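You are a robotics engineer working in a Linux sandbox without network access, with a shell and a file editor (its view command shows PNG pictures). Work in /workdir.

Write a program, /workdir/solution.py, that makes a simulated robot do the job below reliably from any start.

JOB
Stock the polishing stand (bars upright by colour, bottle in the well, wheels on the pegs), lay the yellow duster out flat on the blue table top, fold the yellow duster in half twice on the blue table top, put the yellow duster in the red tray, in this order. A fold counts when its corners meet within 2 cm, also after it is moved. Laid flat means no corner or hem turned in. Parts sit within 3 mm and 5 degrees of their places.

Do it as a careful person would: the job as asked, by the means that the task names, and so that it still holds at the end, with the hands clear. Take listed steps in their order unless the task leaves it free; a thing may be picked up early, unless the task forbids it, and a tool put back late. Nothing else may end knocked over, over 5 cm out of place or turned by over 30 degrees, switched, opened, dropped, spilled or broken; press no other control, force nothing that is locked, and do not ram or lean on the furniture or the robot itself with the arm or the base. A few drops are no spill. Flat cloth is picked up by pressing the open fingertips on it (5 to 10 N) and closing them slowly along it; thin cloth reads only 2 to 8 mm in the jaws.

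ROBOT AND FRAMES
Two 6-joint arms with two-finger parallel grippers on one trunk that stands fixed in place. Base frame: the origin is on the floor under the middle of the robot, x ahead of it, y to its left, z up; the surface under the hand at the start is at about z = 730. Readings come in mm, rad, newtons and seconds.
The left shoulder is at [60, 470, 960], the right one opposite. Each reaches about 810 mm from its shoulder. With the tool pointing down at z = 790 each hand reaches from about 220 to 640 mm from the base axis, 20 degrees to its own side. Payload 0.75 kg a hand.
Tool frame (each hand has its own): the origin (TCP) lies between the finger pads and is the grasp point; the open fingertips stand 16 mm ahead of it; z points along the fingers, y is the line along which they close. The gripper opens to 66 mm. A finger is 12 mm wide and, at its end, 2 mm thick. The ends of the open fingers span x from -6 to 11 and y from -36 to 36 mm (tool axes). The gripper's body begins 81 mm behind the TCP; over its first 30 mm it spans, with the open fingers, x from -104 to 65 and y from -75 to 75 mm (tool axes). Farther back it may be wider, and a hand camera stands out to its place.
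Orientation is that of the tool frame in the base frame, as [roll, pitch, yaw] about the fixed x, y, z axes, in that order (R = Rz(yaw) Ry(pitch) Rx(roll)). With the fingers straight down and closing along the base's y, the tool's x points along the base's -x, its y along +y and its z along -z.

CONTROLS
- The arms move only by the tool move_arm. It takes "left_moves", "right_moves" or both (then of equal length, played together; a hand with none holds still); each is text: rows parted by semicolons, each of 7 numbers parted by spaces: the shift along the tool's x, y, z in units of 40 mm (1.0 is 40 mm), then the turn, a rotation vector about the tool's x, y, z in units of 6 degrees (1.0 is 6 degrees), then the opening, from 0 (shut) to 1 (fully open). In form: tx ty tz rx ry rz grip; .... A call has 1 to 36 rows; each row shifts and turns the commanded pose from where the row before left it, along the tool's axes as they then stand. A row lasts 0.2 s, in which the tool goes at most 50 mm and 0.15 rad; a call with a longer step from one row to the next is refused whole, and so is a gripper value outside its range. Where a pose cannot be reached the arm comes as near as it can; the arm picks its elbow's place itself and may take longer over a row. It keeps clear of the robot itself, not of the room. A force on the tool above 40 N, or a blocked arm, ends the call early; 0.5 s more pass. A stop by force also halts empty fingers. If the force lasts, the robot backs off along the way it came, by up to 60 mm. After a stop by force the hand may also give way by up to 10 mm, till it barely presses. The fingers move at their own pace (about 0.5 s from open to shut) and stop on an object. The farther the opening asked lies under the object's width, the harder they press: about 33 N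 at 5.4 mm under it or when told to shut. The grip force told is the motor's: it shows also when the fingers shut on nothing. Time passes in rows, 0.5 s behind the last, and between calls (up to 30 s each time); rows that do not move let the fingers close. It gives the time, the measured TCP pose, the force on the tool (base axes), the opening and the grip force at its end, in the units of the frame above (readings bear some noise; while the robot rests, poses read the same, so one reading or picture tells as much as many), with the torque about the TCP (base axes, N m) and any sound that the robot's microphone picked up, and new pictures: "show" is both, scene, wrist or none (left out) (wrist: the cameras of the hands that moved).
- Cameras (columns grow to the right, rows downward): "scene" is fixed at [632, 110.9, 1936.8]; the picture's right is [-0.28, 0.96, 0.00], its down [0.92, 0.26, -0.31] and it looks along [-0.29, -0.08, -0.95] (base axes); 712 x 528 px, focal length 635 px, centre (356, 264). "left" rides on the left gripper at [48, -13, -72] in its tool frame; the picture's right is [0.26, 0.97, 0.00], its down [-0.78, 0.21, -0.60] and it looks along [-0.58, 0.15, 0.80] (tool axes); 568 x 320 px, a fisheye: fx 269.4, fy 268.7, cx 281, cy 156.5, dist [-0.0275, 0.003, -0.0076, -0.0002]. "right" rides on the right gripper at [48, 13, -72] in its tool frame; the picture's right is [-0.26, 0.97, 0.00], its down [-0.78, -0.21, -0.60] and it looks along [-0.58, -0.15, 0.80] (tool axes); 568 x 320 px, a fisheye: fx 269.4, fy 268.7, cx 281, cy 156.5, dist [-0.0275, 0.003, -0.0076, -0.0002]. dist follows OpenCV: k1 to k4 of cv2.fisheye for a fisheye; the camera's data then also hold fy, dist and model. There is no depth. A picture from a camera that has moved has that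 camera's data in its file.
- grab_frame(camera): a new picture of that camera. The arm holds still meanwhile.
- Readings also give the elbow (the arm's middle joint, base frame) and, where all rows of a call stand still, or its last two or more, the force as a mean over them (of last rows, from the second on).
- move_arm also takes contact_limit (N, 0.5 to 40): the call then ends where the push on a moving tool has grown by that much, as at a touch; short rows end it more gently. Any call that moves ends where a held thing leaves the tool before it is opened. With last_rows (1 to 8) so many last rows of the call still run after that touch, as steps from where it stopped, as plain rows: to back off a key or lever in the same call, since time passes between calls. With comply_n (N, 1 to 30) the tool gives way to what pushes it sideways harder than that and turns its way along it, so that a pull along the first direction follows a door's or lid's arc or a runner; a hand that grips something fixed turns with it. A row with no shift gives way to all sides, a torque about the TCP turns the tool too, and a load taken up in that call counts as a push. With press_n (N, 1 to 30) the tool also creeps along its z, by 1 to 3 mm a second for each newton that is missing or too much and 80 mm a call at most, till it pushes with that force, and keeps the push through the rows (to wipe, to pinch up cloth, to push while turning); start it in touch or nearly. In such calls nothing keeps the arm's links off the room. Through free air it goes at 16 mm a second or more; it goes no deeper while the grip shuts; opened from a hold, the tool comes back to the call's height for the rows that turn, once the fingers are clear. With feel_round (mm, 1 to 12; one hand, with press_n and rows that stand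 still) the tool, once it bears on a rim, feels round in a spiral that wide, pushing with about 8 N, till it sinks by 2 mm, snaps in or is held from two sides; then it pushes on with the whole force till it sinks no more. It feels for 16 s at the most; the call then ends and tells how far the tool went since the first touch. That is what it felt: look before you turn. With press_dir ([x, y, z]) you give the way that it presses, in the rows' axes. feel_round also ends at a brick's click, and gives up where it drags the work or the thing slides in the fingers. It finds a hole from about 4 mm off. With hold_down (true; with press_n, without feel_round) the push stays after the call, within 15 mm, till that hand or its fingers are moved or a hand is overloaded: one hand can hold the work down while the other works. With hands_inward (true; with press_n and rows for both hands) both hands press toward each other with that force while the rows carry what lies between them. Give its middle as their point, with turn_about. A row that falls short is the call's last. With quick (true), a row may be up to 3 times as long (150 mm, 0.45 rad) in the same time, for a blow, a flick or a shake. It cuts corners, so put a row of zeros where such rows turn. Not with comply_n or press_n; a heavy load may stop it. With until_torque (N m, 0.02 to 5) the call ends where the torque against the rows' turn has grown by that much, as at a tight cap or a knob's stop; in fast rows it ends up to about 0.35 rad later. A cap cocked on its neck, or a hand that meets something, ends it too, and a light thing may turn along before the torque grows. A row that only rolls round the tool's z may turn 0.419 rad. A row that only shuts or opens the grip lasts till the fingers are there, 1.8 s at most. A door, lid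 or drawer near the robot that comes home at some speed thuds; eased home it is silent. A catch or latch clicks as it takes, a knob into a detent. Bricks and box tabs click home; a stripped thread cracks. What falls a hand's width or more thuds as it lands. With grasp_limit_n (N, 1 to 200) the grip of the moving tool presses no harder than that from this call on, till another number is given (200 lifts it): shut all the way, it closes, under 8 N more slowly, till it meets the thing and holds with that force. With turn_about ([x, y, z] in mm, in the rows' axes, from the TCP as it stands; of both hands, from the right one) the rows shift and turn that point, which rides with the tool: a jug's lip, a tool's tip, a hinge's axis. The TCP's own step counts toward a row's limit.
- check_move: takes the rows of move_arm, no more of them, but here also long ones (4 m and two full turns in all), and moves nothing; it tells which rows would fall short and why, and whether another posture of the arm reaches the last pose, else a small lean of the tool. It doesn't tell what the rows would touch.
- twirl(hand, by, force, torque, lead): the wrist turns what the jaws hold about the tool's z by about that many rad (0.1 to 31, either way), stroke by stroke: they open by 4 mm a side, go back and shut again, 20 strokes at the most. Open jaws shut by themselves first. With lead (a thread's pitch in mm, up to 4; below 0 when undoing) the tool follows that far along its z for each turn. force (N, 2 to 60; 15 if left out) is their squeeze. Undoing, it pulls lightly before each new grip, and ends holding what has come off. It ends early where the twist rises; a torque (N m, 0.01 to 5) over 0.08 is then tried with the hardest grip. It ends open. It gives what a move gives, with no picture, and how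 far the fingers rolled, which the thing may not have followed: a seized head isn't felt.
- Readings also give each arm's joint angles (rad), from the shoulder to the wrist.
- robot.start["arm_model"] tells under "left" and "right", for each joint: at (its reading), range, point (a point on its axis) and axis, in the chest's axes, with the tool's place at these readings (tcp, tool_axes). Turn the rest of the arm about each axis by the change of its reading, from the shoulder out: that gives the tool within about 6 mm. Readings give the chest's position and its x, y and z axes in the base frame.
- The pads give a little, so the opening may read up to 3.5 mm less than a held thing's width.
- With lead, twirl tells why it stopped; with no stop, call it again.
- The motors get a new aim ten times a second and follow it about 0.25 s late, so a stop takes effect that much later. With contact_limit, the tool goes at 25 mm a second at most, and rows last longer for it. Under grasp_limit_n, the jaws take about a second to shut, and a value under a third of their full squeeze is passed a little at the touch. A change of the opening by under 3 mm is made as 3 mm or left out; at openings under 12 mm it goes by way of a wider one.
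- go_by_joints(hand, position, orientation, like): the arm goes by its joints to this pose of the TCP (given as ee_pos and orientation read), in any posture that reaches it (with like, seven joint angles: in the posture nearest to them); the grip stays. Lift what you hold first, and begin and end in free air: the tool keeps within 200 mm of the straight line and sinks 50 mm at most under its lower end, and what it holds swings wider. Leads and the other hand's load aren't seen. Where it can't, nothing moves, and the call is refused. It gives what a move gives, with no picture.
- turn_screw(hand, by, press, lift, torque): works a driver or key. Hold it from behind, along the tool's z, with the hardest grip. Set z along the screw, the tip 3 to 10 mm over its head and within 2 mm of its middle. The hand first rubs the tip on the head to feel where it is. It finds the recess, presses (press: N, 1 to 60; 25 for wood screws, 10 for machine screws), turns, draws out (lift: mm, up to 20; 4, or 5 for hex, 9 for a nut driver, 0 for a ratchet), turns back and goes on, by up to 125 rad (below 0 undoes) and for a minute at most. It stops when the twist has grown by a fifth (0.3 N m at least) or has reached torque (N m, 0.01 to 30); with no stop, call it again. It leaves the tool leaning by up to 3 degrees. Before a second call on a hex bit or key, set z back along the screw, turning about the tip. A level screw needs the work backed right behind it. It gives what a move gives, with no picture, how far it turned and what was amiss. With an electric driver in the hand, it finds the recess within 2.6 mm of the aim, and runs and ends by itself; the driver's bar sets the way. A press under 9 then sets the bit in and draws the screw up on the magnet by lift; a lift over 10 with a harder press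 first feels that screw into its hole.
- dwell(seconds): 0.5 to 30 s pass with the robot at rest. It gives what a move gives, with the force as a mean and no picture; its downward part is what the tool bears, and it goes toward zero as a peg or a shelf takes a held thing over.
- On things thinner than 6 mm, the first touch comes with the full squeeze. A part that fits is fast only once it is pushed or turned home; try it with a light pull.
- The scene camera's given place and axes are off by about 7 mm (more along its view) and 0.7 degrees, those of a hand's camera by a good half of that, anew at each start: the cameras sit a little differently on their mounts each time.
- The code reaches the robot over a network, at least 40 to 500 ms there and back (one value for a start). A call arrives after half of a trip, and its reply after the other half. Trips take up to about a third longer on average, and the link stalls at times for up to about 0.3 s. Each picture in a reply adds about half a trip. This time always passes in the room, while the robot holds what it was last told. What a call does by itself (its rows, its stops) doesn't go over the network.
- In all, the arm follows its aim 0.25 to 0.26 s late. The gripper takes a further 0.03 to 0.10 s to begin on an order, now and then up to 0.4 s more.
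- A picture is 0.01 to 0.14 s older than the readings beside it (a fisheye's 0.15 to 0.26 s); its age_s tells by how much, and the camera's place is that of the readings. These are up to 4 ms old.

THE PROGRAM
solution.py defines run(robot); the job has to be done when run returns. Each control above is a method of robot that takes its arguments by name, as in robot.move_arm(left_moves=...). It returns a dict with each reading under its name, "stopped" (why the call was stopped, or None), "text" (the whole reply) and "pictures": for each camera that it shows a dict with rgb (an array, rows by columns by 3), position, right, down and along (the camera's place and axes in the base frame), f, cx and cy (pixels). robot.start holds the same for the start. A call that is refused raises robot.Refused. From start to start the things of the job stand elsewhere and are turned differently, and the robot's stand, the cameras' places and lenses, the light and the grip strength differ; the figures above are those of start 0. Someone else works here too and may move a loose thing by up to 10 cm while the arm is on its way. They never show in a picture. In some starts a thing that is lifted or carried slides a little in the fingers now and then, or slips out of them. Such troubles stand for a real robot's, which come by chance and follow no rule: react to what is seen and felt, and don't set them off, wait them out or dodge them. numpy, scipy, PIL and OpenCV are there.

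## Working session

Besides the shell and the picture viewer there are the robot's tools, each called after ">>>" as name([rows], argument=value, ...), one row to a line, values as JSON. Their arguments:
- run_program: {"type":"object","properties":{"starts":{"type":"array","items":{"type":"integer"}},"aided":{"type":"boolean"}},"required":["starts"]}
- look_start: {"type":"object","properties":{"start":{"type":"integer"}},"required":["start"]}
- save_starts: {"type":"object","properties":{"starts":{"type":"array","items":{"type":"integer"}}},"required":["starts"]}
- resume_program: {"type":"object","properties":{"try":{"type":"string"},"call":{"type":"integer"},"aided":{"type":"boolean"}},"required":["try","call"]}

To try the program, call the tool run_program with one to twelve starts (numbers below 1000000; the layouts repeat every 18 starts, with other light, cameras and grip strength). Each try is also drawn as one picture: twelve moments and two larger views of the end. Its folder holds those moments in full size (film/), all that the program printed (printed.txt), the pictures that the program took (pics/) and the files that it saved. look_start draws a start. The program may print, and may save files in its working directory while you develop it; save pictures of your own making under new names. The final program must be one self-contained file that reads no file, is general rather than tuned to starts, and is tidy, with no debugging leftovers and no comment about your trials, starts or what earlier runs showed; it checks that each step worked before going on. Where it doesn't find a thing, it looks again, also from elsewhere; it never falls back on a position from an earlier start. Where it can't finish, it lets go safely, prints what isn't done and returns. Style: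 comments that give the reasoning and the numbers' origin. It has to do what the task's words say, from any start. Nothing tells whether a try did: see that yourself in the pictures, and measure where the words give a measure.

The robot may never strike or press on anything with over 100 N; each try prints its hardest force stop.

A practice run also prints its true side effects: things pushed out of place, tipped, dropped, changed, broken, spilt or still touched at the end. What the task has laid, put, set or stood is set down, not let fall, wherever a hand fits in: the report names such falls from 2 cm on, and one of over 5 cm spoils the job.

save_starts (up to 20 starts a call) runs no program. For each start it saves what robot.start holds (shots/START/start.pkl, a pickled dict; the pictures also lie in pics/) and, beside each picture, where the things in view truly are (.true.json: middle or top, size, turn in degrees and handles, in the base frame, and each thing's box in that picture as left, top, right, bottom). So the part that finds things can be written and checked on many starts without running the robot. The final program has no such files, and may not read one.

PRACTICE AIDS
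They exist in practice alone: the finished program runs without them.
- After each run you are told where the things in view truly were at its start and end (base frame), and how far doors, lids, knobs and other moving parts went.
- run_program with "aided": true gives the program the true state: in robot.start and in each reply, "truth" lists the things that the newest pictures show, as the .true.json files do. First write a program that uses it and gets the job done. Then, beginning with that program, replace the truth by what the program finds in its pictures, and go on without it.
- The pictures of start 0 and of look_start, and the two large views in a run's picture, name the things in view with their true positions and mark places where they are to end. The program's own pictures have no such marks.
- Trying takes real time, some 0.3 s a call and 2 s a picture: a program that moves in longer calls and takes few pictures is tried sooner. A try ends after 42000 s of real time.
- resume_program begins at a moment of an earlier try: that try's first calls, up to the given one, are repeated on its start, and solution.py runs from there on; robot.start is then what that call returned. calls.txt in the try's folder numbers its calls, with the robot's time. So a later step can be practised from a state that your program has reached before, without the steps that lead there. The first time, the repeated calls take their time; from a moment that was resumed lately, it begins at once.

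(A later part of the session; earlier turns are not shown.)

```bash
cd /workdir/dev && python3 - <<'EOF'
import pickle,glob,re
last=None
for f in sorted(glob.glob('/workdir/runs/169_start203/v*.pkl')):
    v=pickle.load(open(f,'rb'))
    if v['name']=='scene' and f[-7:]>'340':
        b=[(t['centre'],t['tilt']) for t in v['truth'] if t['name']=='compound bar'][0]
        if b!=last: print(f[-8:],b)
        last=b
EOF
cd ..; awk -F'[][ ]' '$2>345 && $2<400' runs/169_start203/out.txt | grep -v "RECT\|SPREAD\|LAYERS" | cut -c1-170 | head -40; sed -n '/^\[361/,/^\[366/p' runs/169_start209/out.txt | cut -c1-200;  grep -n "^ *36[2-5]" runs/169_start209/calls.txt | cut -c1-250; grep -n "TRAY" src/00_head.py src/30_world.py src/45_room.py | head
```

```text
v350.pkl ([512.0, -192.0, 774.0], 0)
v463.pkl ([514.0, -188.0, 776.0], 8)
[347 784s 1242w] UNFOLDED W
[350 793s 1248w] CHECKPOINT 
[350 793s 1250w] DOING WL
[350 793s 1250w] HEM [ 270.5 -115.8] [ 553.5 -133.3] 0.44 2.67
[354 805s 1262w] pressed left [ 286.8 -108.4  733.4] [ 0.  -5.   3.4] [-3.1  6.9  9.4] heading -93.53 lean 12.00
[355 813s 1290w] pinched left [-0.5 -6.5  3.3] [-1.1  0.9  8.5] 2.90
[359 823s 1321w] pressed right [ 494.6 -117.5  733.1] [0.7 0.3 3.2] [-2.1 -1.2 10.8] heading 106.47 lean 12.00
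[360 826s 1336w] pinched right [ 1.7 -0.1  3.3] [-9.3 -7.6  7.3] 2.00
[360 826s 1336w] run 265.00 204.14
[361 830s 1361w] STOP stopped in row 4 (right hand): the held thing left the tool; the comma
[361 830s 1361w] LOST () ['<lambda>', 'lay_back', 'fling', 'carry_both', 'bear']
[364 838s 1395w] AIM right [-8.5 19.2 -5.7]
[367 847s 1405w] AIM left [29.3  6.8 -9.3]
[368 847s 1407w] CHECKPOINT 
[368 847s 1407w] DOING WL!T
[372 858s 1421w] pressed left [550.1  59.9 733.3] [ 3.9 -3.3  3.3] [-4.8  4.1  8. ] heading 5.03 lean 24.00
[373 866s 1442w] pinched left [ 5.5 -6.1  3.5] [-5.6  3.8 10.3] 9.20
[379 884s 1489w] CHECKPOINT 
[379 884s 1489w] DOING WL!TT
[383 898s 1498w] pressed left [530.1   0.6 733.8] [ 3.1 -1.9  3.7] [-5.9  7.3  8.3] heading 165.92 lean 30.00
[384 906s 1522w] pinched left [ 5.7 -4.3  3.8] [-0.5  2.2  8.9] 2.90
[390 926s 1562w] CHECKPOINT 
[390 926s 1562w] DOING WL!TTT
[394 936s 1571w] pressed left [311.7  -3.4 731.5] [-0.2 -0.8  1.5] [-1.   4.1 11.8] heading 45.98 lean 0.00
[395 944s 1598w] pinched left [ 0.5 -1.6  1.3] [-0.2  0.9  9. ] 2.60
[361 816s 1200w] = _ordered [[-77, 133, 31], [-61, -142, 1], [-77, -140, 4], [-72, 141, 32]] top 42 GAP [(16, 16), (9, 9)] [147. 303.] short 12 fill 0.995 5 True
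[361 816s 1200w] LAYERS _ordered -16,1,3 -36,281,31 -40,273,30 top 42
[361 816s 1200w] CHECKPOINT 
[361 816s 1200w] overhang 17.59 skew 0.82
[365 824s 1213w] drift 40 -0.15 [[362, 50, 1], [346, 51, 4], [330, 336, 26], [323, 328, 29]]
[365 824s 1213w] grip 3.00 depth 11.09 last 6
[367 828s 1227w] drift 40 -0.02 [[362, 50, 1], [346, 51, 4], [360, 234, 133], [337, 210, 140]]
[368 832s 1241w] laid 3.00 [-0.8  1.7 -4.3]
[372 841s 1254w] = fold_second [[-76, -70, 8], [-60, -57, 1], [-76, -48, 1], [-72, -69, 12]] top 22 GAP [23 22] [147. 155.] short 9 fill 0.994 4 False
[372 841s 1254w] LAYERS fold_second -16,8,0 -11,-12,11 -15,-14,7 top 22
[372 841s 1254w] CHECKPOINT 
[376 849s 1261w] PACKET fold_second [374, 376] [349.0, 23.0] [-0.641, -0.768]
[378 854s 1265w] SLIDE -3.73 [418.2 105.8] [385.1  48.6] 0.00
[382 863s 1282w] pressed left [420.2 104.3 734.3] [ 1.9 -1.4  4.4] [-2.8  3.3 10.2] heading -47.12 lean 0.00
[386 873s 1312w] HEM [310.9  -9.1] [311.5 123. ] 1.00 0.00
[390 882s 1329w] pressed left [335.3 106.5 736.4] [ 1.2 -2.   6.4] [-2.5  3.6  9.8] heading 89.72 lean 24.00
[391 884s 1351w] pinched left [ 2.4 -3.6  6.4] [-1.4  1.8  8. ] 4.00
[395 894s 1418w] pressed right [338.7  10.  738.5] [2.4 3.1 8.5] [-2.3 -4.9  9.2] heading 89.72 lean 24.00
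[396 906s 1497w] pinched right [3.1 5.7 7.6] [ 0.4 -0.7  9. ] 5.00
[396 906s 1497w] run 265.00 86.50
[400 924s 1551w] UNFOLDED W
[403 933s 1556w] SPREAD? CLOTH [[282, -28, 5], [402, 89, 1], [407, 93, 4], [287, 14, 3]] top 47.00 open 0.33
[403 933s 1556w] RECT [136.1 241.8] [18.3 20.8  7.4 62.5] 168.47 [(1.2, 0.7), (3.4, 0.2)] [(220, False), (96, False)]
[403 933s 1556w] CHECKPOINT 
[403 933s 1558w] DOING WR
[403 933s 1558w] SLIDE -56.01 [354.6  77.8] [399.6  48.9] 0.00
[407 943s 1568w] pressed left [353.7  78.4 734.2] [-0.9  0.6  4.2] [-4.1  5.7  7.4] heading -24.04 lean 0.00
[411 953s 1581w] SPREAD? CLOTH [[255, 37, 1], [430, 10, 1], [436, 11, 1], [294, 55, 3]] top 41.00 open 0.36
[411 953s 1581w] RECT [248.2 138.2] [99.2 19.3  7.5 95.7] 173.42 [(2.8, 0.4), (0.8, 0.6)] [(170, False), (223, False), (120, False)]
[411 953s 1581w] CHECKPOINT 
[411 953s 1582w] DOING WRW
[411 953s 1582w] HEM [323.2 -63.4] [264.8  41.6] 0.62 0.81
[415 965s 1593w] pressed left [287.1  29.1 735.7] [ 2.5 -4.6  5.6] [-3.7  4.5  8.5] heading -80.91 lean 36.00
[416 968s 1606w] pinched left [ 4.8 -5.5  5.6] [-0.7  2.4  8.4] 8.50
[420 977s 1656w] pressed right [330.3 -39.4 738.2] [1.4 3.6 8.1] [-3.1 -4.1  8.1] heading -50.91 lean 24.00
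[421 985s 1710w] pinched right [2.4 6.2 7.5] [1.2 1.3 8.3] 4.00
[421 985s 1710w] run 265.00 71.77
[421 985s 1711w] CARRY TIGHT left 10.44 -0.02
[421 985s 1712w] HANDS TIGHT 5.93
[428 1008s 1766w] SPREAD? CLOTH [[340, 42, 1], [565, -33, 14], [554, 119, 3], [277, 104, 1]] top 43.00 open 0.57
[428 1008s 1766w] RECT [286.2 184.9] [ 5.7 11.2 11.2  2.4] 219.37 [(0.8, 0.8), (3.1, 0.4), (3.2, 0.3)] [(276, False), (273, True), (186, False), (281, False)]
[428 1008s 1766w] CHECKPOINT 
[428 1008s 1769w] DOING WRWW
[428 1008s 1769w] HEM [555.7 116.3] [280.8  94.7] 0.85 0.82
[432 1022s 1783w] pressed right [299.4  96.9 738. ] [2.8 4.8 7.9] [-1.2 -3.2  9.6] heading 24.49 lean 12.00
[433 1029s 1809w] pinched right [4.6 4.9 7.7] [-1.6 -4.7  8.6] 2.80
[437 1038s 1839w] pressed left [543.5 100.3 734.6] [ 2.1 -1.7  4.6] [-5.5  4.8  9.1] heading 4.49 lean 12.00
[438 1046s 1866w] pinched left [ 4.5 -3.5  4.6] [-2.  1.  8.] 5.80
[438 1046s 1866w] run 265.00 239.71
[445 1070s 1922w] SPREAD? CLOTH [[547, -33, 8], [541, 243, 1], [272, 268, 2], [284, 0, 1]] top 12.00 open 0.98
[445 1070s 1922w] RECT [292.8 294.3] [10.2 22.6  6.6 13.4] 291.98 [(1.9, 0.3), (1.1, 0.6), (3.7, 0.8)] [(276, False), (278, True), (273, False), (278, False)]
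[445 1070s 1922w] CHECKPOINT 
[445 1070s 1923w] DOING WRWWI
[445 1070s 1923w] IRON [267.6 264.6] 10.23
[449 1082s 1935w] unroll left [281.4 231.6   2.3] [-1.9 22.6  0.2]
[450 1084s 1938w] IRON [258.3 -30.9] 22.56
[454 1094s 1949w] unroll left [302.   10.6   2.5] [-19.2 -20.3   1.3]
[455 1097s 1952w] IRON [559.4 254.4] 13.40
[459 1107s 1966w] unroll left [523.6 241.3   3.9] [30.6 -2.9  1.2]
[462 1114s 1972w] SPREAD? CLOTH [[547, -33, 8], [540, 242, 1], [266, 265, 2], [290, 4, 3]] top 12.00 open 0.97
[462 1114s 1972w] RECT [291.5 293.4] [ 9.8 22.4  6.7 12.8] 290.89 [(1.1, 0.6), (1.4, 0.4), (3.8, 0.7)] [(276, True), (267, False), (272, False), (276, False)]
[462 1114s 1972w] CHECKPOINT 
[462 1114s 1977w] DOING WRWWIL
[462 1114s 1977w] HEM [263. 262.] [263.8   1.8] 0.40 0.00
[466 1129s 1987w] pressed right [280.3  20.6 735.6] [1.7 2.9 5.7] [-2.9 -4.5  9.5] heading 90.19 lean 0.00
[467 1133s 1995w] pinched right [4.8 3.6 6.1] [ 0.8 -0.4  8.4] 2.00
[471 1141s 2018w] pressed left [283.1 246.  732.1] [ 0.9 -0.6  2. ] [-0.9  0.7 10.7] heading 90.19 lean 0.00
[472 1148s 2041w] pinched left [ 1.1 -0.7  2.2] [ 0.2 -0.3  8.4] 2.50
[472 1148s 2041w] run 265.00 219.47
[479 1170s 2082w] SPREAD? CLOTH [[555, -30, 7], [533, 244, 1], [264, 255, 2], [300, -21, 1]] top 14.00 open 0.96
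[479 1170s 2082w] RECT [291.4 292.6] [12.7  4.7 22.3  5.2] 289.70 [(2.0, 0.4), (0.9, 0.6), (3.8, 0.3), (3.5, 0.7)] [(263, False), (284, True), (279, True), (268, False), (266, True), (107, False), (27
[479 1170s 2082w] CHECKPOINT 
[479 1170s 2082w] DOING WRWWILI
[479 1170s 2082w] IRON [549.9 256.4] 12.71
[483 1182s 2101w] unroll left [516.6 244.3   3.9] [31.1 -1.2  0.9]
[484 1184s 2103w] IRON [269.6 -42.1] 22.32
[488 1195s 2123w] unroll left [312.    1.4   2.1] [-15.9 -21.2   1. ]
[491 1202s 2131w] SPREAD? CLOTH [[555, -30, 6], [531, 243, 1], [263, 255, 2], [301, -20, 1]] top 12.00 open 0.96
[491 1202s 2131w] RECT [290.6 291.9] [12.6  4.6 21.4  5.5] 288.92 [(1.8, 0.4), (0.9, 0.7), (3.3, 0.3), (3.7, 0.7)] [(245, False), (276, True), (268, False), (264, True), (115, False), (276, False)]
[491 1202s 2131w] CHECKPOINT 
[491 1202s 2131w] DOING WRWWILIO
[491 1202s 2131w] HEM [260.4 247.1] [269.4  -9.8] 0.40 0.00
[495 1211s 2141w] pressed left [275.1 233.2 732.1] [-0.8  1.6  2.1] [-3.4  2.3 11.2] heading 92.01 lean 0.00
[496 1218s 2161w] pinched left [0.5 1.8 2. ] [-1.5  2.1  7. ] 2.80
[500 1227s 2192w] pressed right [291.1  15.4 736. ] [1.8 3.7 6.1] [ 1.1  3.4 12.5] heading 92.01 lean 0.00
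[501 1230s 2206w] pinched right [1.3 3.9 6.2] [-0.3 -0.6  8. ] 2.50
[501 1230s 2206w] run 0.00 213.24 453.38 127.74
[508 1252s 2259w] SPREAD? CLOTH [[301, -35, 9], [303, 239, 12], [341, 250, 4], [365, -3, 4]] top 29.00 open 0.53
[508 1252s 2259w] RECT [159.3 293.6] [ 5.9 10.   5.9  2.8] 212.95 [(1.0, 0.8), (0.7, 0.6), (1.1, 0.5), (2.7, 0.4)] [(155, False), (299, False), (298, True), (146, False), (145, False), (287, False), (
[508 1252s 2259w] CHECKPOINT 
[508 1252s 2259w] DOING WRWWILIOL
[508 1252s 2259w] HEM [305.8 247.4] [304. -38.] 0.32 2.69
[512 1262s 2267w] pressed left [315.6 239.  732.3] [ 0.8 -0.1  2.3] [-1.1  1.8  9.8] heading -90.37 lean 0.00
[513 1274s 2308w] pinched left [ 0.8 -0.7  2.4] [-1.5  2.6  8.9] 3.80
[517 1283s 2349w] pressed right [319.7 -20.8 734.8] [2.2 2.8 4.9] [-0.1 -2.4 11.5] heading 89.63 lean 0.00
[518 1290s 2383w] pinched right [4.6 2.4 5.1] [ 0.6 -0.6  9. ] 2.50
[518 1290s 2383w] run 265.00 254.82
[518 1290s 2385w] HANDS TIGHT -1.24
[525 1312s 2435w] SPREAD? CLOTH [[273, -25, 2], [265, 257, 12], [549, 274, 7], [530, 1, 19]] top 19.00 open 0.97
[525 1312s 2435w] RECT [293.1 293.8] [ 2.9  8.6 10.5 24.8] 291.08 [(0.9, 0.8), (1.8, 0.5), (1.6, 0.6), (4.1, 0.1)] [(291, False), (292, True), (268, False), (253, False), (288, False), (288, True), (2
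[525 1312s 2435w] CHECKPOINT 
[525 1312s 2435w] DOING WRWWILIOLI
[525 1312s 2435w] IRON [267.1 -26.4] 10.48
[529 1325s 2456w] unroll left [282.7   3.4   2.1] [ -5.2 -27.7   1. ]
[530 1328s 2460w] IRON [554.5 -26.2] 24.79
[530 1328s 2460w] unroll out of reach
[532 1333s 2463w] SPREAD? CLOTH [[261, -23, 6], [265, 257, 12], [549, 274, 7], [530, 1, 19]] top 19.00 open 0.98
[532 1333s 2464w] RECT [293.8 293.9] [ 3.   8.5  2.6 24.9] 292.18 [(0.8, 0.6), (0.9, 0.7), (1.6, 0.6), (4.1, 0.1)] [(268, False), (288, False), (291, False), (292, True), (268, False), (287, True), (2
[532 1333s 2464w] CHECKPOINT 
[532 1333s 2464w] DOING WRWWILIOLIL
[532 1333s 2464w] HEM [262.  263.9] [262.3 -26. ] 1.00 0.00
[536 1342s 2473w] pressed left [278.3 248.7 732.3] [ 1.5 -1.3  2.3] [-1.8  2.7 11.3] heading -89.94 lean 0.00
[537 1349s 2498w] pinched left [ 1.9 -1.5  2.4] [0.3 2.1 9.7] 2.50
[541 1358s 2531w] pressed right [280.6  -9.5 735.3] [2.5 0.8 5.3] [-3.3 -7.1  9.8] heading 90.06 lean 0.00
[542 1370s 2580w] pinched right [5.1 1.3 5.5] [-0.8 -1.4  8.8] 5.20
[542 1370s 2580w] run 265.00 252.58
[542 1370s 2582w] HANDS TIGHT -1.31
[549 1393s 2629w] SPREAD? CLOTH [[270, -23, 2], [266, 257, 15], [548, 276, 6], [528, 3, 19]] top 19.00 open 0.97
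[549 1393s 2629w] RECT [292.7 293.7] [ 3.3  3.8  9.6 24.9] 290.70 [(1.7, 0.4), (0.6, 0.8), (2.2, 0.4), (3.9, 0.1)] [(291, False), (292, True), (285, False), (282, True), (269, False), (254, False), (2
[549 1393s 2629w] CHECKPOINT 
[549 1393s 2629w] DOING WRWWILIOLILI
[549 1393s 2629w] IRON [553.1 -25.2] 24.90
[549 1393s 2629w] unroll out of reach
[550 1393s 2630w] SPREAD? CLOTH [[270, -23, 2], [266, 257, 15], [548, 276, 6], [528, 3, 19]] top 19.00 open 0.97
[550 1393s 2630w] RECT [292.7 293.7] [ 3.2  3.9  9.5 24.9] 290.68 [(1.6, 0.4), (0.6, 0.8), (2.1, 0.4), (3.9, 0.1)] [(292, True), (284, False), (281, True), (269, False), (254, False), (291, False), (2
[550 1393s 2630w] CHECKPOINT 
[550 1393s 2631w] DOING WRWWILIOLILIO
[550 1393s 2631w] HEM [266.4 266.5] [265.  -23.4] 1.00 0.00
[554 1404s 2640w] pressed left [284.5 249.8 732. ] [ 0.8 -1.1  2. ] [-1.3  0.8 13. ] heading -90.26 lean 0.00
[555 1411s 2659w] pinched left [ 0.7 -1.4  2.1] [-0.7  1.2 10.1] 3.20
[559 1420s 2682w] pressed right [287.4  -7.4 735.9] [-0.5  1.5  6. ] [-2.2 -5.6 10.5] heading 89.74 lean 0.00
[560 1428s 2705w] pinched right [-0.6  3.2  5.8] [-0.8 -2.   7.7] 3.00
[560 1428s 2705w] run 0.00 250.12 453.25 126.89
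[567 1451s 2746w] SPREAD? CLOTH [[347, -20, 9], [343, 256, 17], [266, 263, 1], [290, -15, 1]] top 22.00 open 0.60
[567 1451s 2746w] RECT [176.4 298.5] [ 3.6  5.2 24.5  3.4] 226.24 [(0.9, 0.3), (1.1, 0.5), (1.1, 0.4)] [(171, False), (300, False), (299, True), (140, False), (268, False), (171, False)]
[567 1451s 2746w] CHECKPOINT 
[567 1451s 2746w] DOING WRWWILIOLILIOI
[567 1451s 2746w] IRON [277.9 -36.7] 24.49
[571 1464s 2761w] unroll left [307.8  19.8   1.8] [-10.3 -26.8   0.9]
[574 1471s 2768w] SPREAD? CLOTH [[348, -21, 9], [342, 256, 17], [264, 262, 1], [292, -14, 1]] top 22.00 open 0.59
[574 1471s 2768w] RECT [176.4 298.9] [ 3.9  4.  22.2  5.4] 226.00 [(0.8, 0.3), (0.9, 0.5), (1.2, 0.5)] [(173, False), (269, False), (173, False), (300, False), (300, True), (139, False)]
[574 1471s 2768w] CHECKPOINT 
[574 1471s 2770w] DOING WRWWILIOLILIOIW
[574 1471s 2770w] HEM [267.1 258. ] [291.2  -9.4] 0.50 0.90
[578 1482s 2778w] pressed left [282.1 243.7 732.2] [ 0.6 -0.8  2.2] [-3.3  4.5  9.7] heading -84.85 lean 0.00
[579 1485s 2786w] pinched left [ 1.4 -1.9  2.2] [-2.1  3.6  9.2] 2.20
[583 1495s 2811w] pressed right [301.2   5.4 736.2] [3.  4.1 6.2] [-3.7 -6.2  9. ] heading 95.15 lean 12.00
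[584 1498s 2820w] pinched right [4.5 6.5 6.4] [-1.1 -3.7  8.8] 3.80
[584 1498s 2820w] run 265.00 230.42
[584 1498s 2822w] HANDS TIGHT -0.74
[591 1520s 2859w] SPREAD? CLOTH [[545, -36, 12], [546, 249, 4], [272, 263, 1], [270, -12, 1]] top 16.00 open 0.96
[591 1520s 2859w] RECT [292.1 293.2] [ 8.2 20.  10.5  7.3] 289.64 [(1.8, 0.4), (1.8, 0.4), (1.6, 0.5), (3.3, 0.3)] [(244, False), (266, False), (263, True), (297, False), (298, True), (271, False), (2
[591 1520s 2859w] CHECKPOINT 
[591 1520s 2859w] DOING WRWWILIOLILIOIWI
[591 1520s 2859w] IRON [262.1 -34.5] 20.04
[595 1533s 2874w] unroll left [302.8   4.1   2.6] [-18.  -21.7   1. ]
[596 1536s 2877w] IRON [554.2 -41.6] 10.54
[596 1536s 2877w] unroll out of reach
[598 1541s 2880w] SPREAD? CLOTH [[545, -36, 12], [546, 249, 4], [269, 263, 1], [270, -14, 1]] top 16.00 open 0.96
[598 1541s 2880w] RECT [291.6 293.1] [ 8.7 16.4  9.9  7.4] 289.76 [(1.7, 0.4), (1.9, 0.5), (1.6, 0.6), (2.6, 0.2)] [(256, False), (268, False), (264, True), (296, False), (298, True), (271, False), (2
[598 1541s 2880w] CHECKPOINT 
[598 1541s 2886w] DOING WRWWILIOLILIOIWIL
[598 1541s 2886w] HEM [266.2 255. ] [267.1 -12.6] 0.40 0.00
[602 1556s 2896w] pressed right [287.    8.1 735.6] [0.8 3.7 5.6] [-2.4 -5.8  9.3] heading 90.20 lean 6.00
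[603 1560s 2904w] pinched right [1.5 5.7 5.9] [-2.9 -7.6  8.6] 2.20
[607 1569s 2933w] pressed left [290.6 238.  732.8] [ 2.  -1.5  2.8] [-3.   3.2  7.8] heading -89.80 lean 6.00
[608 1573s 2945w] pinched left [ 3.4 -3.1  2.9] [-1.6  1.4  7.6] 2.20
[608 1573s 2945w] run 265.00 220.98
[608 1573s 2947w] HANDS TIGHT -0.05
[615 1596s 2986w] SPREAD? CLOTH [[553, -14, 11], [529, 270, 3], [262, 264, 1], [276, -10, 1]] top 21.00 open 0.94
[615 1596s 2986w] RECT [279.  293.5] [7.3 3.7 8.2 7.7] 285.71 [(3.4, 0.4), (1.4, 0.4), (1.2, 0.7), (3.4, 0.4)] [(288, True), (261, False), (262, False), (296, False), (297, True), (275, False), (270, 
[615 1596s 2986w] CHECKPOINT 
[615 1596s 2991w] DOING WRWWILIOLILIOIWILL
[615 1596s 2991w] HEM [283.7 -34.4] [561.4 -18. ] 1.00 0.00
[619 1610s 3003w] pressed left [299.9 -19.5 734.7] [ 1.3 -3.3  4.5] [-3.   4.8  9.3] heading 83.38 lean 30.00
[620 1618s 3026w] pinched left [ 3.2 -5.8  4.6] [-2.2  1.9  9.4] 3.00
[624 1627s 3059w] pressed right [502.1  -3.4 736.1] [2.1 3.2 6.1] [-6.3 -6.7  9.3] heading 23.38 lean 18.00
[625 1631s 3074w] pinched right [5.1 4.7 6.2] [-2.3 -2.8 10.8] 2.00
[625 1631s 3074w] run 265.00 198.78
[632 1654s 3125w] SPREAD? CLOTH [[270, -21, 3], [539, -24, 4], [554, 212, 5], [291, 219, 1]] top 23.00 open 0.86
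[632 1654s 3125w] RECT [289.3 263.3] [4.1 5.3 7.3 2.7] 274.30 [(0.6, 0.8), (2.5, 0.5), (1.8, 0.6), (2.2, 0.4)] [(290, False), (286, True), (258, False), (254, False), (278, False), (254, False), (275,
[632 1654s 3125w] CHECKPOINT 
[632 1654s 3131w] DOING WRWWILIOLILIOIWILLL
[632 1654s 3131w] HEM [278.5 -24.4] [553.6 -20.7] 0.34 2.50
[636 1670s 3144w] pressed left [296.1 -16.9 735.3] [ 2.4 -5.1  5.1] [-3.5  5.   9. ] heading 80.75 lean 36.00
[637 1673s 3152w] pinched left [ 3.3 -6.9  5.3] [-1.   2.1 10.3] 8.20
[641 1682s 3179w] pressed right [494.4 -13.3 736.2] [1.5 2.6 6.2] [-7.4 -6.6  9.3] heading 10.75 lean 18.00
[642 1686s 3189w] pinched right [3.4 5.6 6.1] [0.4 0.3 8. ] 2.00
[642 1686s 3189w] run 265.00 193.99
[642 1686s 3191w] HANDS TIGHT 7.39
[649 1709s 3232w] SPREAD? CLOTH [[268, 254, 12], [289, -5, 1], [537, -49, 5], [519, 211, 1]] top 24.00 open 0.93
[649 1709s 3232w] RECT [287.9 289.8] [ 1.  11.   3.6 25.4] 284.41 [(0.7, 0.4), (0.9, 0.7), (3.6, 0.1)] [(257, False), (259, False), (254, False), (257, False), (253, False)]
[649 1709s 3232w] CHECKPOINT 
[649 1709s 3233w] DOING WRWWILIOLILIOIWILLLI
[649 1709s 3233w] IRON [271.  -23.3] 11.04
[653 1722s 3251w] unroll left [293.8   6.    2.7] [-12.4 -26.6   1.1]
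[654 1724s 3254w] IRON [552.5 238.9] 25.37
[658 1734s 3270w] unroll left [503.8 197.6   5.2] [21.3 15.7  0.9]
[661 1741s 3275w] SPREAD? CLOTH [[269, 255, 11], [257, -13, 1], [537, -49, 5], [518, 209, 1]] top 18.00 open 0.94
[661 1741s 3275w] RECT [289.9 287.9] [ 0.5  9.5  3.3 27.4] 286.37 [(0.8, 0.4), (0.9, 0.7), (2.1, 0.3), (3.5, 0.1)] [(281, False), (281, True), (263, False), (248, False), (283, False), (282, True), (2
[661 1741s 3275w] CHECKPOINT 
[661 1741s 3276w] DOING WRWWILIOLILIOIWILLLIO
[661 1741s 3276w] HEM [272.2 249.5] [256.8 -32. ] 1.00 0.00
[665 1751s 3285w] pressed right [275.8 -14.3 735.4] [0.7 2.1 5.4] [-2.6 -3.9  9.3] heading 86.85 lean 0.00
[666 1758s 3305w] pinched right [1.6 2.4 5.6] [-1.  -1.8  8.9] 5.80
[670 1767s 3330w] pressed left [286.9 232.1 732.7] [ 2.5 -2.1  2.7] [-2.3  2.   9.1] heading -93.15 lean 6.00
[671 1774s 3354w] pinched left [ 3.7 -3.8  2.8] [-1.2  0.5  8.7] 2.80
[671 1774s 3354w] run 0.00 239.58 453.27 127.03
[678 1797s 3391w] SPREAD? CLOTH [[361, 268, 22], [343, 6, 5], [281, -39, 10], [285, 229, 20]] top 27.00 open 0.62
[678 1797s 3391w] RECT [188.7 297.2] [ 7.5 20.6  5.1  6.9] 230.95 [(0.7, 0.9), (1.0, 0.7), (1.7, 0.3), (4.4, 0.1)] [(166, False), (300, False), (168, False), (263, False), (299, True), (166, False), (
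[678 1797s 3391w] CHECKPOINT 
[678 1797s 3391w] Traceback (most recent call last):
  File "solution.py", line 2989, in run
    _run(Spy(robot))
    ~~~~^^^^^^^^^^^^
  File "solution.py", line 2747, in run
    worker.attempt(worker.see_to_duster, "folding the duster and putting it in the tray")
    ~~~~~~~~~~~~~~^^^^^^^^^^^^^^^^^^^^^^^^^^^^^^^^^^^^^^^^^^^^^^^^^^^^^^^^^^^^^^^^^^^^^^^
  File "solution.py", line 2984, in _noted
    ok = _attempt(self, work, words); note('DONE' if ok else 'UNDONE', words); checkpoint(self)
  File "solution.py", line 2734, in attempt
    work()
    ~~~~^^
  File "solution.py", line 2712, in see_to_duster
    while not self.fold_and_stow(self.spread(begun)):
                                 ~~~~~~~~~~~^^^^^^^
  File "solution.py", line 2394, in spread
    letter, move = ("S", lambda: self.stretch(cloth)) if flat else self.next_move(cloth, done, (cloth.area - area) / SIDE ** 2)
                                                                   ~~~~~~~~~~~~~~^^^^^^^^^^^^^^^^^^^^^^^^^^^^^^^^^^^^^^^^^^^^^^
  File "solution.py", line 2979, in _limited
    if time.time() - _STATE['w0'] > LIMIT: raise Timeout
                                           ^^^^^^^^^^^^^
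<run_path>.Timeout

362:362 819.1 s move_arm
363:363 822.5 s move_arm
364:364 824.1 s move_arm
365:365 824.2 s grab_frame
src/30_world.py:218:                    note("STRAYED", arm.name)
src/45_room.py:52:        columns += [(self.tray * Pose(R=rot_z(k * np.pi / 2)) * Pose((TRAY_HALF - 3, 0, 0)), (3, TRAY_HALF), 0, TRAY_RIM)
```

```bash
cd /workdir/dev && cat > t134.py <<'EOF'
from t130 import *
R=[]
for name,side,vs,cs,a in cases():
    seen=[cloth_in(v,0) for v in vs]; left=unit(cs[1]-cs[0]); ahead=-left_of(left)
    for k in (0,1):
        above,afar=seen if k==0 else seen[::-1]; ax=np.array([-side*ahead,(1-2*k)*left]).T
        A,B=((s.outline[s.free]-cs[k])@ax for s in (above,afar))
        def profile(P,xs,i=0): return np.array([P[np.abs(P[:,i]-x)<3,1-i].min(initial=99) for x in xs])
        xs=np.arange(0,120,4.); x0=np.median(profile(A,np.arange(24,50,4),1)); pa,pb=profile(A,xs+x0),profile(B,xs+x0); ok=(pa<30)&(pb<30)
        sh=np.where(ok,pa-pb,np.nan); base=np.nanpercentile(sh[6:],10) if ok[6:].any() else 0
        h=np.nanmax(np.r_[sh[1:3],base])-base; hump=np.nanmax(np.r_[sh[:14],base])-base
        y0=np.median(pa[6:13]); blunt=((A-(x0,y0))@(.707,.707))[norm(A)<60].min()
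        t=(a[k,:2]-cs[k])@ax
        R.append((a[k,2]-730,'%s s%+d k%d z%3d in %3d | h %3d hump %3d base %3d blunt %3d n%d'%(name,side,k,a[k,2]-730,t@(.707,.707),1.2*h,1.2*hump,base,blunt,ok.sum())))
R.sort(key=lambda r:-r[0]); n=(len(R)+1)//2
for i in range(n): print(R[i][1].ljust(75),R[i+n][1] if i+n<len(R) else '')
EOF
python3 t134.py
```

```text
203 491 s-1 k1 z 23 in  13 | h  22 hump  22 base  -7 blunt   6 n19          210 636 s+1 k0 z  2 in  -4 | h   0 hump   7 base   5 blunt   6 n28
210 414 s+1 k0 z 23 in   8 | h  16 hump  17 base   5 blunt   2 n26          211 680 s-1 k1 z  2 in   0 | h   4 hump   5 base   3 blunt   1 n18
207 281 s-1 k1 z 19 in   8 | h  25 hump  50 base   1 blunt   1 n18          200 441 s-1 k1 z  1 in   1 | h   5 hump   5 base   1 blunt   2 n18
200 441 s-1 k0 z 17 in  14 | h   0 hump   2 base   3 blunt   5 n19          200 445 s+1 k1 z  1 in  -1 | h   1 hump   2 base   2 blunt   4 n14
203 587 s-1 k1 z 15 in  13 | h  11 hump  11 base   0 blunt   7 n19          202 276 s-1 k0 z  1 in  -2 | h   2 hump   3 base   2 blunt   2 n17
205 379 s+1 k0 z 13 in   8 | h  10 hump  11 base   2 blunt   0 n23          202 496 s-1 k0 z  1 in   0 | h   5 hump   5 base   3 blunt   5 n18
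205 642 s+1 k1 z 13 in   6 | h   4 hump   4 base   3 blunt   2 n10          202 496 s-1 k1 z  1 in   1 | h   5 hump   6 base   0 blunt   2 n19
202 276 s-1 k1 z 12 in   4 | h  10 hump  10 base   0 blunt   1 n20          202 500 s+1 k1 z  1 in   8 | h   7 hump   7 base   0 blunt   7 n14
207 285 s+1 k0 z 12 in   0 | h   0 hump   0 base   0 blunt -61 n10          203 287 s+1 k0 z  1 in   0 | h   4 hump   5 base   0 blunt   4 n30
208 377 s-1 k1 z 12 in   5 | h   3 hump   4 base   1 blunt   4 n19          203 491 s-1 k0 z  1 in  -3 | h   0 hump   5 base -11 blunt   5 n18
202 280 s+1 k0 z 11 in   6 | h   6 hump   7 base   1 blunt  -1 n27          203 495 s+1 k0 z  1 in  -2 | h   2 hump   2 base   1 blunt   1 n28
202 329 s-1 k0 z 11 in  -3 | h   1 hump   1 base   3 blunt   0 n20          203 495 s+1 k1 z  1 in   4 | h   7 hump   7 base   0 blunt   3 n19
204 252 s+1 k1 z 11 in   7 | h   8 hump   8 base   0 blunt   0 n17          203 587 s-1 k0 z  1 in  -2 | h   0 hump   5 base   2 blunt   3 n20
203 283 s-1 k1 z 10 in   5 | h   4 hump   7 base   0 blunt   0 n19          203 591 s+1 k0 z  1 in  -2 | h   1 hump   4 base   2 blunt   1 n27
208 381 s+1 k1 z 10 in   0 | h  18 hump  19 base  -4 blunt   0 n19          203 659 s-1 k0 z  1 in  -5 | h   0 hump   3 base   2 blunt   0 n18
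207 576 s+1 k1 z  9 in   5 | h   6 hump   6 base   7 blunt   5 n14          203 663 s+1 k0 z  1 in   0 | h   0 hump   1 base   0 blunt   2 n30
208 381 s+1 k0 z  9 in   9 | h   6 hump  11 base   1 blunt   8 n29          203 663 s+1 k1 z  1 in   5 | h   6 hump   6 base   0 blunt   4 n15
203 659 s-1 k1 z  8 in  20 | h   4 hump   4 base   0 blunt  11 n20          204 248 s-1 k0 z  1 in  -3 | h   5 hump   8 base   3 blunt   2 n19
205 642 s+1 k0 z  8 in   7 | h   6 hump   6 base   2 blunt   1 n30          205 379 s+1 k1 z  1 in   3 | h   0 hump   1 base  -1 blunt   5 n10
210 632 s-1 k1 z  7 in  13 | h   3 hump   3 base  -1 blunt   0 n18          205 494 s-1 k0 z  1 in   3 | h   0 hump   7 base   3 blunt   6 n19
202 333 s+1 k0 z  6 in   5 | h   3 hump   3 base   3 blunt   0 n25          205 498 s+1 k0 z  1 in   7 | h   4 hump  16 base   3 blunt   5 n28
205 375 s-1 k1 z  6 in  -1 | h   9 hump   9 base   4 blunt   1 n17          205 638 s-1 k0 z  1 in   0 | h   0 hump   8 base   3 blunt   1 n19
205 638 s-1 k1 z  6 in  -7 | h   0 hump   6 base   0 blunt  -1 n17          207 281 s-1 k0 z  1 in   0 | h   0 hump   0 base  -1 blunt   0 n18
208 377 s-1 k0 z  6 in   5 | h   3 hump   3 base   0 blunt   2 n16          207 572 s-1 k0 z  1 in   5 | h   2 hump   4 base   2 blunt   3 n18
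202 280 s+1 k1 z  5 in   5 | h   4 hump   5 base  -1 blunt   0 n16          207 572 s-1 k1 z  1 in   3 | h   0 hump   0 base   0 blunt   3 n20
205 498 s+1 k1 z  5 in   5 | h   0 hump   1 base   5 blunt   3 n9           208 540 s-1 k0 z  1 in  20 | h   4 hump  12 base   1 blunt  10 n18
207 576 s+1 k0 z  5 in  -2 | h   6 hump   7 base   2 blunt  -1 n30          208 540 s-1 k1 z  1 in  -2 | h   3 hump   3 base   1 blunt   1 n20
210 414 s+1 k1 z  5 in   5 | h   5 hump   8 base   2 blunt   4 n17          208 544 s+1 k1 z  1 in   1 | h  20 hump  20 base  -7 blunt   3 n22
200 445 s+1 k0 z  4 in   0 | h   1 hump   2 base   1 blunt   1 n23          209 336 s-1 k0 z  1 in  20 | h   6 hump   6 base  -2 blunt  10 n18
202 333 s+1 k1 z  4 in   3 | h   3 hump   3 base   0 blunt   0 n15          209 336 s-1 k1 z  1 in  -7 | h   0 hump  13 base  -3 blunt   0 n19
205 375 s-1 k0 z  4 in   2 | h   6 hump   6 base   6 blunt   1 n20          210 410 s-1 k0 z  1 in   7 | h   2 hump   4 base   8 blunt   2 n17
205 494 s-1 k1 z  4 in   0 | h   0 hump   1 base  -2 blunt   3 n16          210 410 s-1 k1 z  1 in  13 | h   7 hump   7 base   0 blunt   1 n17
208 544 s+1 k0 z  4 in   2 | h   1 hump   1 base   3 blunt   4 n29          210 636 s+1 k1 z  1 in   6 | h   0 hump  17 base   0 blunt   9 n18
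203 287 s+1 k1 z  3 in   5 | h   4 hump   4 base  -1 blunt   1 n16          211 484 s-1 k0 z  1 in   7 | h   4 hump   4 base   2 blunt   2 n17
207 285 s+1 k1 z  3 in   1 | h   3 hump  11 base   0 blunt   3 n18          211 484 s-1 k1 z  1 in   3 | h   3 hump   4 base   0 blunt   2 n19
209 340 s+1 k0 z  3 in   5 | h   5 hump   5 base   0 blunt   2 n26          211 488 s+1 k0 z  1 in   0 | h   0 hump   5 base   1 blunt   4 n30
210 632 s-1 k0 z  3 in   9 | h   4 hump   5 base   4 blunt   2 n16          211 488 s+1 k1 z  1 in  16 | h   3 hump   3 base   1 blunt  13 n16
202 329 s-1 k1 z  2 in   1 | h   1 hump   8 base   1 blunt   3 n18          211 593 s-1 k0 z  1 in  10 | h   3 hump   6 base   2 blunt   7 n19
202 500 s+1 k0 z  2 in   4 | h   6 hump   6 base   2 blunt   2 n25          211 593 s-1 k1 z  1 in   3 | h   0 hump   7 base   1 blunt   4 n19
203 283 s-1 k0 z  2 in  -2 | h   4 hump   4 base   3 blunt   0 n17          211 597 s+1 k0 z  1 in  -1 | h   0 hump   4 base   1 blunt   2 n30
203 591 s+1 k1 z  2 in   7 | h   8 hump   9 base   0 blunt   4 n16          211 597 s+1 k1 z  1 in  16 | h   0 hump   0 base   1 blunt  12 n16
204 248 s-1 k1 z  2 in  -6 | h  11 hump  11 base   2 blunt   3 n19          211 680 s-1 k0 z  1 in   9 | h   3 hump   4 base   2 blunt   5 n19
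204 252 s+1 k0 z  2 in   7 | h   0 hump   2 base   3 blunt   0 n30          211 684 s+1 k0 z  1 in   0 | h   0 hump   4 base   0 blunt   3 n30
209 340 s+1 k1 z  2 in   1 | h   1 hump   1 base   2 blunt   3 n19          211 684 s+1 k1 z  1 in  15 | h   1 hump   1 base   0 blunt  12 n16
```

```bash
cd /workdir/dev && cat t120.py | head -30; cat > t135.py <<'EOF'
"""what each move does to turned corners of an open duster"""
import re,glob,numpy as np,pickle,sys,ast
from collections import defaultdict
from off import *
out=[]
for d in sorted(glob.glob('/workdir/runs/16[4-9]_*')):
    try: L=open(d+'/out.txt').read().split('\n')
    except: continue
    I=[i for i,l in enumerate(L) if 'SPREAD?' in l]; S=[]
    for i,j in zip(I,I[1:]+[len(L)]):
        n=int(L[i][1:].split()[0]); a=np.array(ast.literal_eval(re.search(r'(\[\[.*?\]\])',L[i]).group(1)),float); op=float(L[i].split()[-1])
        mv=[x.split()[-1][-1] for x in L[i:j] if 'DOING' in x]; mv=mv[0] if mv else '='; mv+='!'*any('LOST' in x for x in L[i:j])
        st=dict(d=d[-12:],n=n,a=a,op=op,mv=mv,ins=None,lines=L[i:j])
        if op>.83:
            c=cloth_in(load(d+'/v%03d.pkl'%n)); q=c.quad(); k=[np.argmin(norm(q-p[:2])) for p in a]
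            if len(set(k))==4 and c.square(): st.update(ins=norm(q[k]-a[:,:2]),short=c.shortfalls()[k],pos=['NF'[int(x>0)]+'RL'[int(y>0)] for x,y in q[k]-q.mean(0)],q=q[k])
        S.append(st)
    out.append(S)
pickle.dump(out,open('/tmp/open.pkl','wb'))
EOF
python3 t135.py; cat > t136.py <<'EOF'
import pickle,numpy as np
for S in pickle.load(open('/tmp/open.pkl','rb')):
    for k in range(4):
        t='';on=False
        for s in S:
            if s['ins'] is not None:
                bad=s['short'][k]>=10
                if bad or on: t+=' %s%d/%dz%d %s'%(s['pos'][k],s['short'][k],s['ins'][k],s['a'][k,2],(s['mv']+'x'*any('out of reach' in x for x in s['lines'])) if bad else 'OK\n     ')
                on=bad
            elif on:
                t+=' (%d)%s'%(100*s['op'],s['mv'])
                if s['mv'][0]=='T': on=False; t+='\n     '
        if t: print(S[0]['d'][-3:],k,t.rstrip())
EOF
python3 t136.py
```

```text
"""index of spreading states: (run dir, view no, done before, next letter, lost)"""
from off import *
import glob,re,pickle
def states(pat='16[3-9]'):
    for d in sorted(glob.glob('/workdir/runs/%s_*'%pat)):
        try: t=open(d+'/out.txt').read()
        except: continue
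        prev=''; flats=0
        for b in re.split(r'(?=\[\d+ \S+ \S+\] SPREAD\?)',t)[1:]:
            n=int(b[1:].split()[0]); fl='] FLAT' in b; b=b.split('] FLAT')[0]; m=re.search(r'DOING (\S+)',b)
            yield dict(d=d,n=n,done=m.group(1)[:-1] if m else prev,next=m.group(1)[-1] if m else 'flat' if fl else '',lost='LOST' in b,flats=flats,text=b)
            prev=m.group(1) if m else ''; flats+=fl
def tc(v): return np.array([t for t in v.truth if t['name']=='yellow duster'][0]['own_corners'])-(0,0,730)
if __name__=='__main__':
    for s in states():
        if not s['done'].endswith('T') or s['flats']: continue
        v=load(s['d']+'/v%03d.pkl'%s['n']); c=tc(v)[:,:2]; T=v.d['given']['table']; k=np.argmax(c@(1,1)); dg=c[k]-c[k-2]
        if norm(dg)<350: continue
        u=unit(dg); side=sorted(round(cross(u,c[k-j]-c[k])) for j in (1,3))
        print(s['d'][-3:],s['n'],'T',T[:2].round(),'by',k%2,'len',round(norm(dg)),'course',round(angle_of(dg)/DEG),'tip',(c[k-2]-(0,T[1])).round(),'sides',side,s['next'])
127 0  NL10/9z3 I NL4/1z1 OK
      NL13/6z1 Ix NL6/1z1 OK
127 1  NR12/32z24 Ix NR3/3z22 OK
127 2  FR12/17z22 Ix FR11/15z23 O (57)=
127 3  FL26/49z3 I FL21/45z3 L FL22/46z3 Ix FL20/44z3 O (57)=
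128 1  NL10/9z1 I NL5/4z1 OK
128 3  NR24/30z1 I NR21/39z2 L NR7/19z1 OK
132 1  NL11/7z2 I NL5/7z1 OK
135 3  NL16/16z2 =
137 0  NR38/77z1 I NR36/76z1 L (70)T
138 1  NL10/20z3 I NL7/13z1 OK
138 3  FR13/20z1 I FR14/17z1 L FR8/5z1 OK
146 1  NL12/23z1 Ix NL13/23z1 L NL5/9z7 OK
146 2  NR10/9z3 Ix NR5/4z1 OK
146 3  FR15/23z1 Ix FR15/23z1 L FR15/24z1 Ix FR15/24z1 O (60)I (60)L NR10/18z23 I NR8/12z17 OK
151 3  NL10/6z1 I NL3/1z1 OK
152 1  NL12/12z1 I NL6/7z1 OK
      NL13/9z17 =
152 2  NL30/85z1 I NL26/83z1 Lx FL2/3z1 OK
154 3  FR11/22z1 Ix FR12/22z1 S FR12/18z1 = (48)T
156 2  NR21/15z1 =
158 1  NR48/72z1 L NR18/26z17 I NR7/13z14 OK
      NR12/22z25 I NR9/15z21 OK
158 2  NL11/9z1 I NL7/7z1 OK
162 3  FR23/42z1 I FR22/41z1 L! FR22/41z1 I FR21/40z1 L (88)=
163 1  FR10/16z16 L NR4/5z3 OK
163 3  NL19/28z1 I NL18/25z1 L FL16/25z1 I FL3/7z1 OK
164 1  NR27/52z1 I NR20/46z1 O (59)=
164 3  NL14/11z1 I NL17/15z1 L FL9/9z1 OK
165 1  FR10/5z1 I FR8/2z1 OK
165 3  NL30/79z1 I NL24/74z1 F (70)R (66)I (66)W NR29/44z4 =
166 0  NR11/5z1 =
166 1  NR14/7z1 I NR9/0z1 OK
      NL11/6z1 =
166 2  NL21/71z1 I NL24/77z1 L FL4/4z1 OK
166 3  FL11/14z1 I FL10/12z1 L FR6/6z1 OK
168 0  FR10/17z1 =
172 1  NR14/12z2 I NR5/2z1 OK
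172 3  FL12/13z17 = (33)=
174 1  NR11/16z23 = (35)T
176 3  NR39/78z1 I NR40/82z1 L NR22/66z1 I NR22/65z1 O (54)I (54)W FR2/6z8 OK
179 1  FR18/23z10 =
179 3  NL18/14z1 =
180 3  NR10/10z1 I NR7/7z1 OK
181 1  FR23/42z2 I FR17/37z4 L FR18/37z1 I FR16/36z1 O (61)I (61)L NR3/2z18 OK
181 2  NR10/3z1 I NR7/3z1 OK
184 0  NR13/8z1 Ix NR9/2z1 OK
      FR19/19z1 L FR3/4z5 OK
184 1  FL11/13z20 I FL6/6z16 OK
      FL12/13z4 I FL10/11z6 L FL2/3z4 OK
184 3  FR20/27z20 Ix FR20/27z20 L FR20/27z20 Ix FR20/26z20 O (55)I (54)W NR10/26z1 I NR16/33z1 F NR18/34z1 I NR16/32z1 L NR5/23z1 OK
      NR13/28z1 =! (48)T
186 2  NL10/4z3 I NL5/8z1 OK
187 1  FL12/20z1 I FL12/19z1 S FL13/20z1 =
188 1  NL14/12z2 I NL6/6z1 OK
188 2  NL23/66z1 I NL12/58z1 Lx FL2/2z1 OK
188 3  FR12/18z1 Ix FR12/18z1 S FR13/18z1 =
197 1  FL29/44z1 I FL20/41z1 L FL23/43z1 I FL21/41z1 O! (32)T
197 3  NR18/38z1 I NR24/43z1 L NR21/43z1 I NR23/44z1 O! (32)T
200 3  NR16/18z2 I NR18/22z2 L (89)L (85)F (72)I (73)L NR14/24z21 I NR9/15z17 OK
201 1  NL22/29z3 I NL2/7z4 OK
202 1  FL11/13z1 I FL6/8z1 OK
202 2  NL13/5z1 I NL7/3z1 OK
202 3  NL10/10z20 I NL7/7z13 OK
      NR10/6z1 I NR7/5z1 OK
203 1  NL10/8z11 I NL6/5z10 OK
      NL26/40z21 I NL11/12z23 S NL13/13z23 = (90)F NL15/24z9 I NL9/11z14 OK
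      NL10/13z15 = NL8/19z9 OK
      NL12/20z8 = NL1/22z13 OK
204 1  NR30/43z1 I NR24/40z1 L NR14/30z1 I NR9/16z2 OK
      NR11/12z1 I NR15/17z1 L (88)O! NR8/6z1 OK
204 3  FL12/20z1 I FL10/21z1 L FL4/9z9 OK
      FL31/66z1 I FL25/59z1 L! FL25/58z1 =
205 2  NR18/33z1 I (89)F (77)I (76)L NR7/4z5 OK
      NL13/4z4 I NL5/1z4 OK
      NR11/11z3 I NR5/11z3 OK
205 3  NL13/24z1 I NL29/44z4 L FL6/8z5 OK
      NL20/62z1 I NL27/70z1 L FL2/10z13 OK
206 0  NL11/8z1 I NL6/5z1 OK
      FL12/7z17 I FL8/4z11 OK
206 1  NR12/9z1 I NR6/6z1 OK
206 2  NL24/102z1 I NL13/95z1 Lx FL4/1z1 OK
      NR17/39z1 I NR2/13z1 OK
206 3  NL15/13z1 I NL8/7z5 OK
207 1  NL13/19z25 I NL5/10z16 OK
207 2  NL15/15z4 I NL7/6z1 OK
207 3  NR17/20z1 I NR7/6z1 OK
208 1  NL14/65z2 I NL58/110z3 L FL12/55z1 I FL50/84z1 O (63)I (63)L NL9/6z12 OK
208 2  NR18/16z1 I NR4/3z1 OK
      NL18/15z1 I NL4/0z1 OK
208 3  NR10/9z1 I NR7/7z1 OK
      FR15/23z19 Ix FR15/23z19 L FR16/23z19 Ix FR16/23z19 O (59)I (57)W NR2/12z1 OK
209 0  NR10/6z2 Ix NR2/3z6 OK
      FR10/10z12 Ix FR9/10z12 OK
209 1  NR18/31z1 I NR12/21z1 S NR13/21z1 = (33)R (36)W (56)W FL13/21z1 I FL12/21z1 L FL12/20z1 I FL12/21z1 O (53)L NL8/7z12 OK
      NR11/25z1 I NR9/18z1 OK
209 2  NL10/5z2 I NL9/4z2 OK
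209 3  NR22/40z1 I NR22/42z3 L NR22/37z1 I NR21/36z1 O (53)L FR24/36z19 Ix FR24/36z19 L FR24/37z19 Ix FR24/37z19 O (60)I (59)W NR20/23z1 Ix NR16/21z1 L NR8/25z1 OK
      FL25/43z1 I FL27/46z1 O (62)=
210 1  FL24/39z1 I FL21/37z1 L FL10/10z1 Ix FL10/10z1 = (38)=
210 2  FR12/11z24 Ix FR12/11z24 S FR11/9z23 =! (45)T
210 3  NR11/18z2 I NR4/12z3 OK
      NR11/20z2 Ix NR4/11z3 OK
211 0  NL15/13z4 I NL6/6z2 OK
211 1  NL12/19z1 Ix NL7/6z1 OK
      NL19/27z1 Ix NL5/6z1 OK
      NL16/19z1 Ix NL8/12z1 OK
      NR12/16z1 I NR6/9z1 OK
211 3  FR10/28z10 Ix FR10/29z10 L FR16/23z1 Ix FR16/23z1 O! FR16/22z1 Ix FR16/22z1 L (81)F (64)I (64)L FL13/17z1 I FL12/16z1 S FL12/16z1 =! FL12/17z1 I FL11/17z1 S FL12/16z1 =! FL11/15z1 I FL11/14z1 S FL12/15z1 =! (41)W FL15/18z1 =
```

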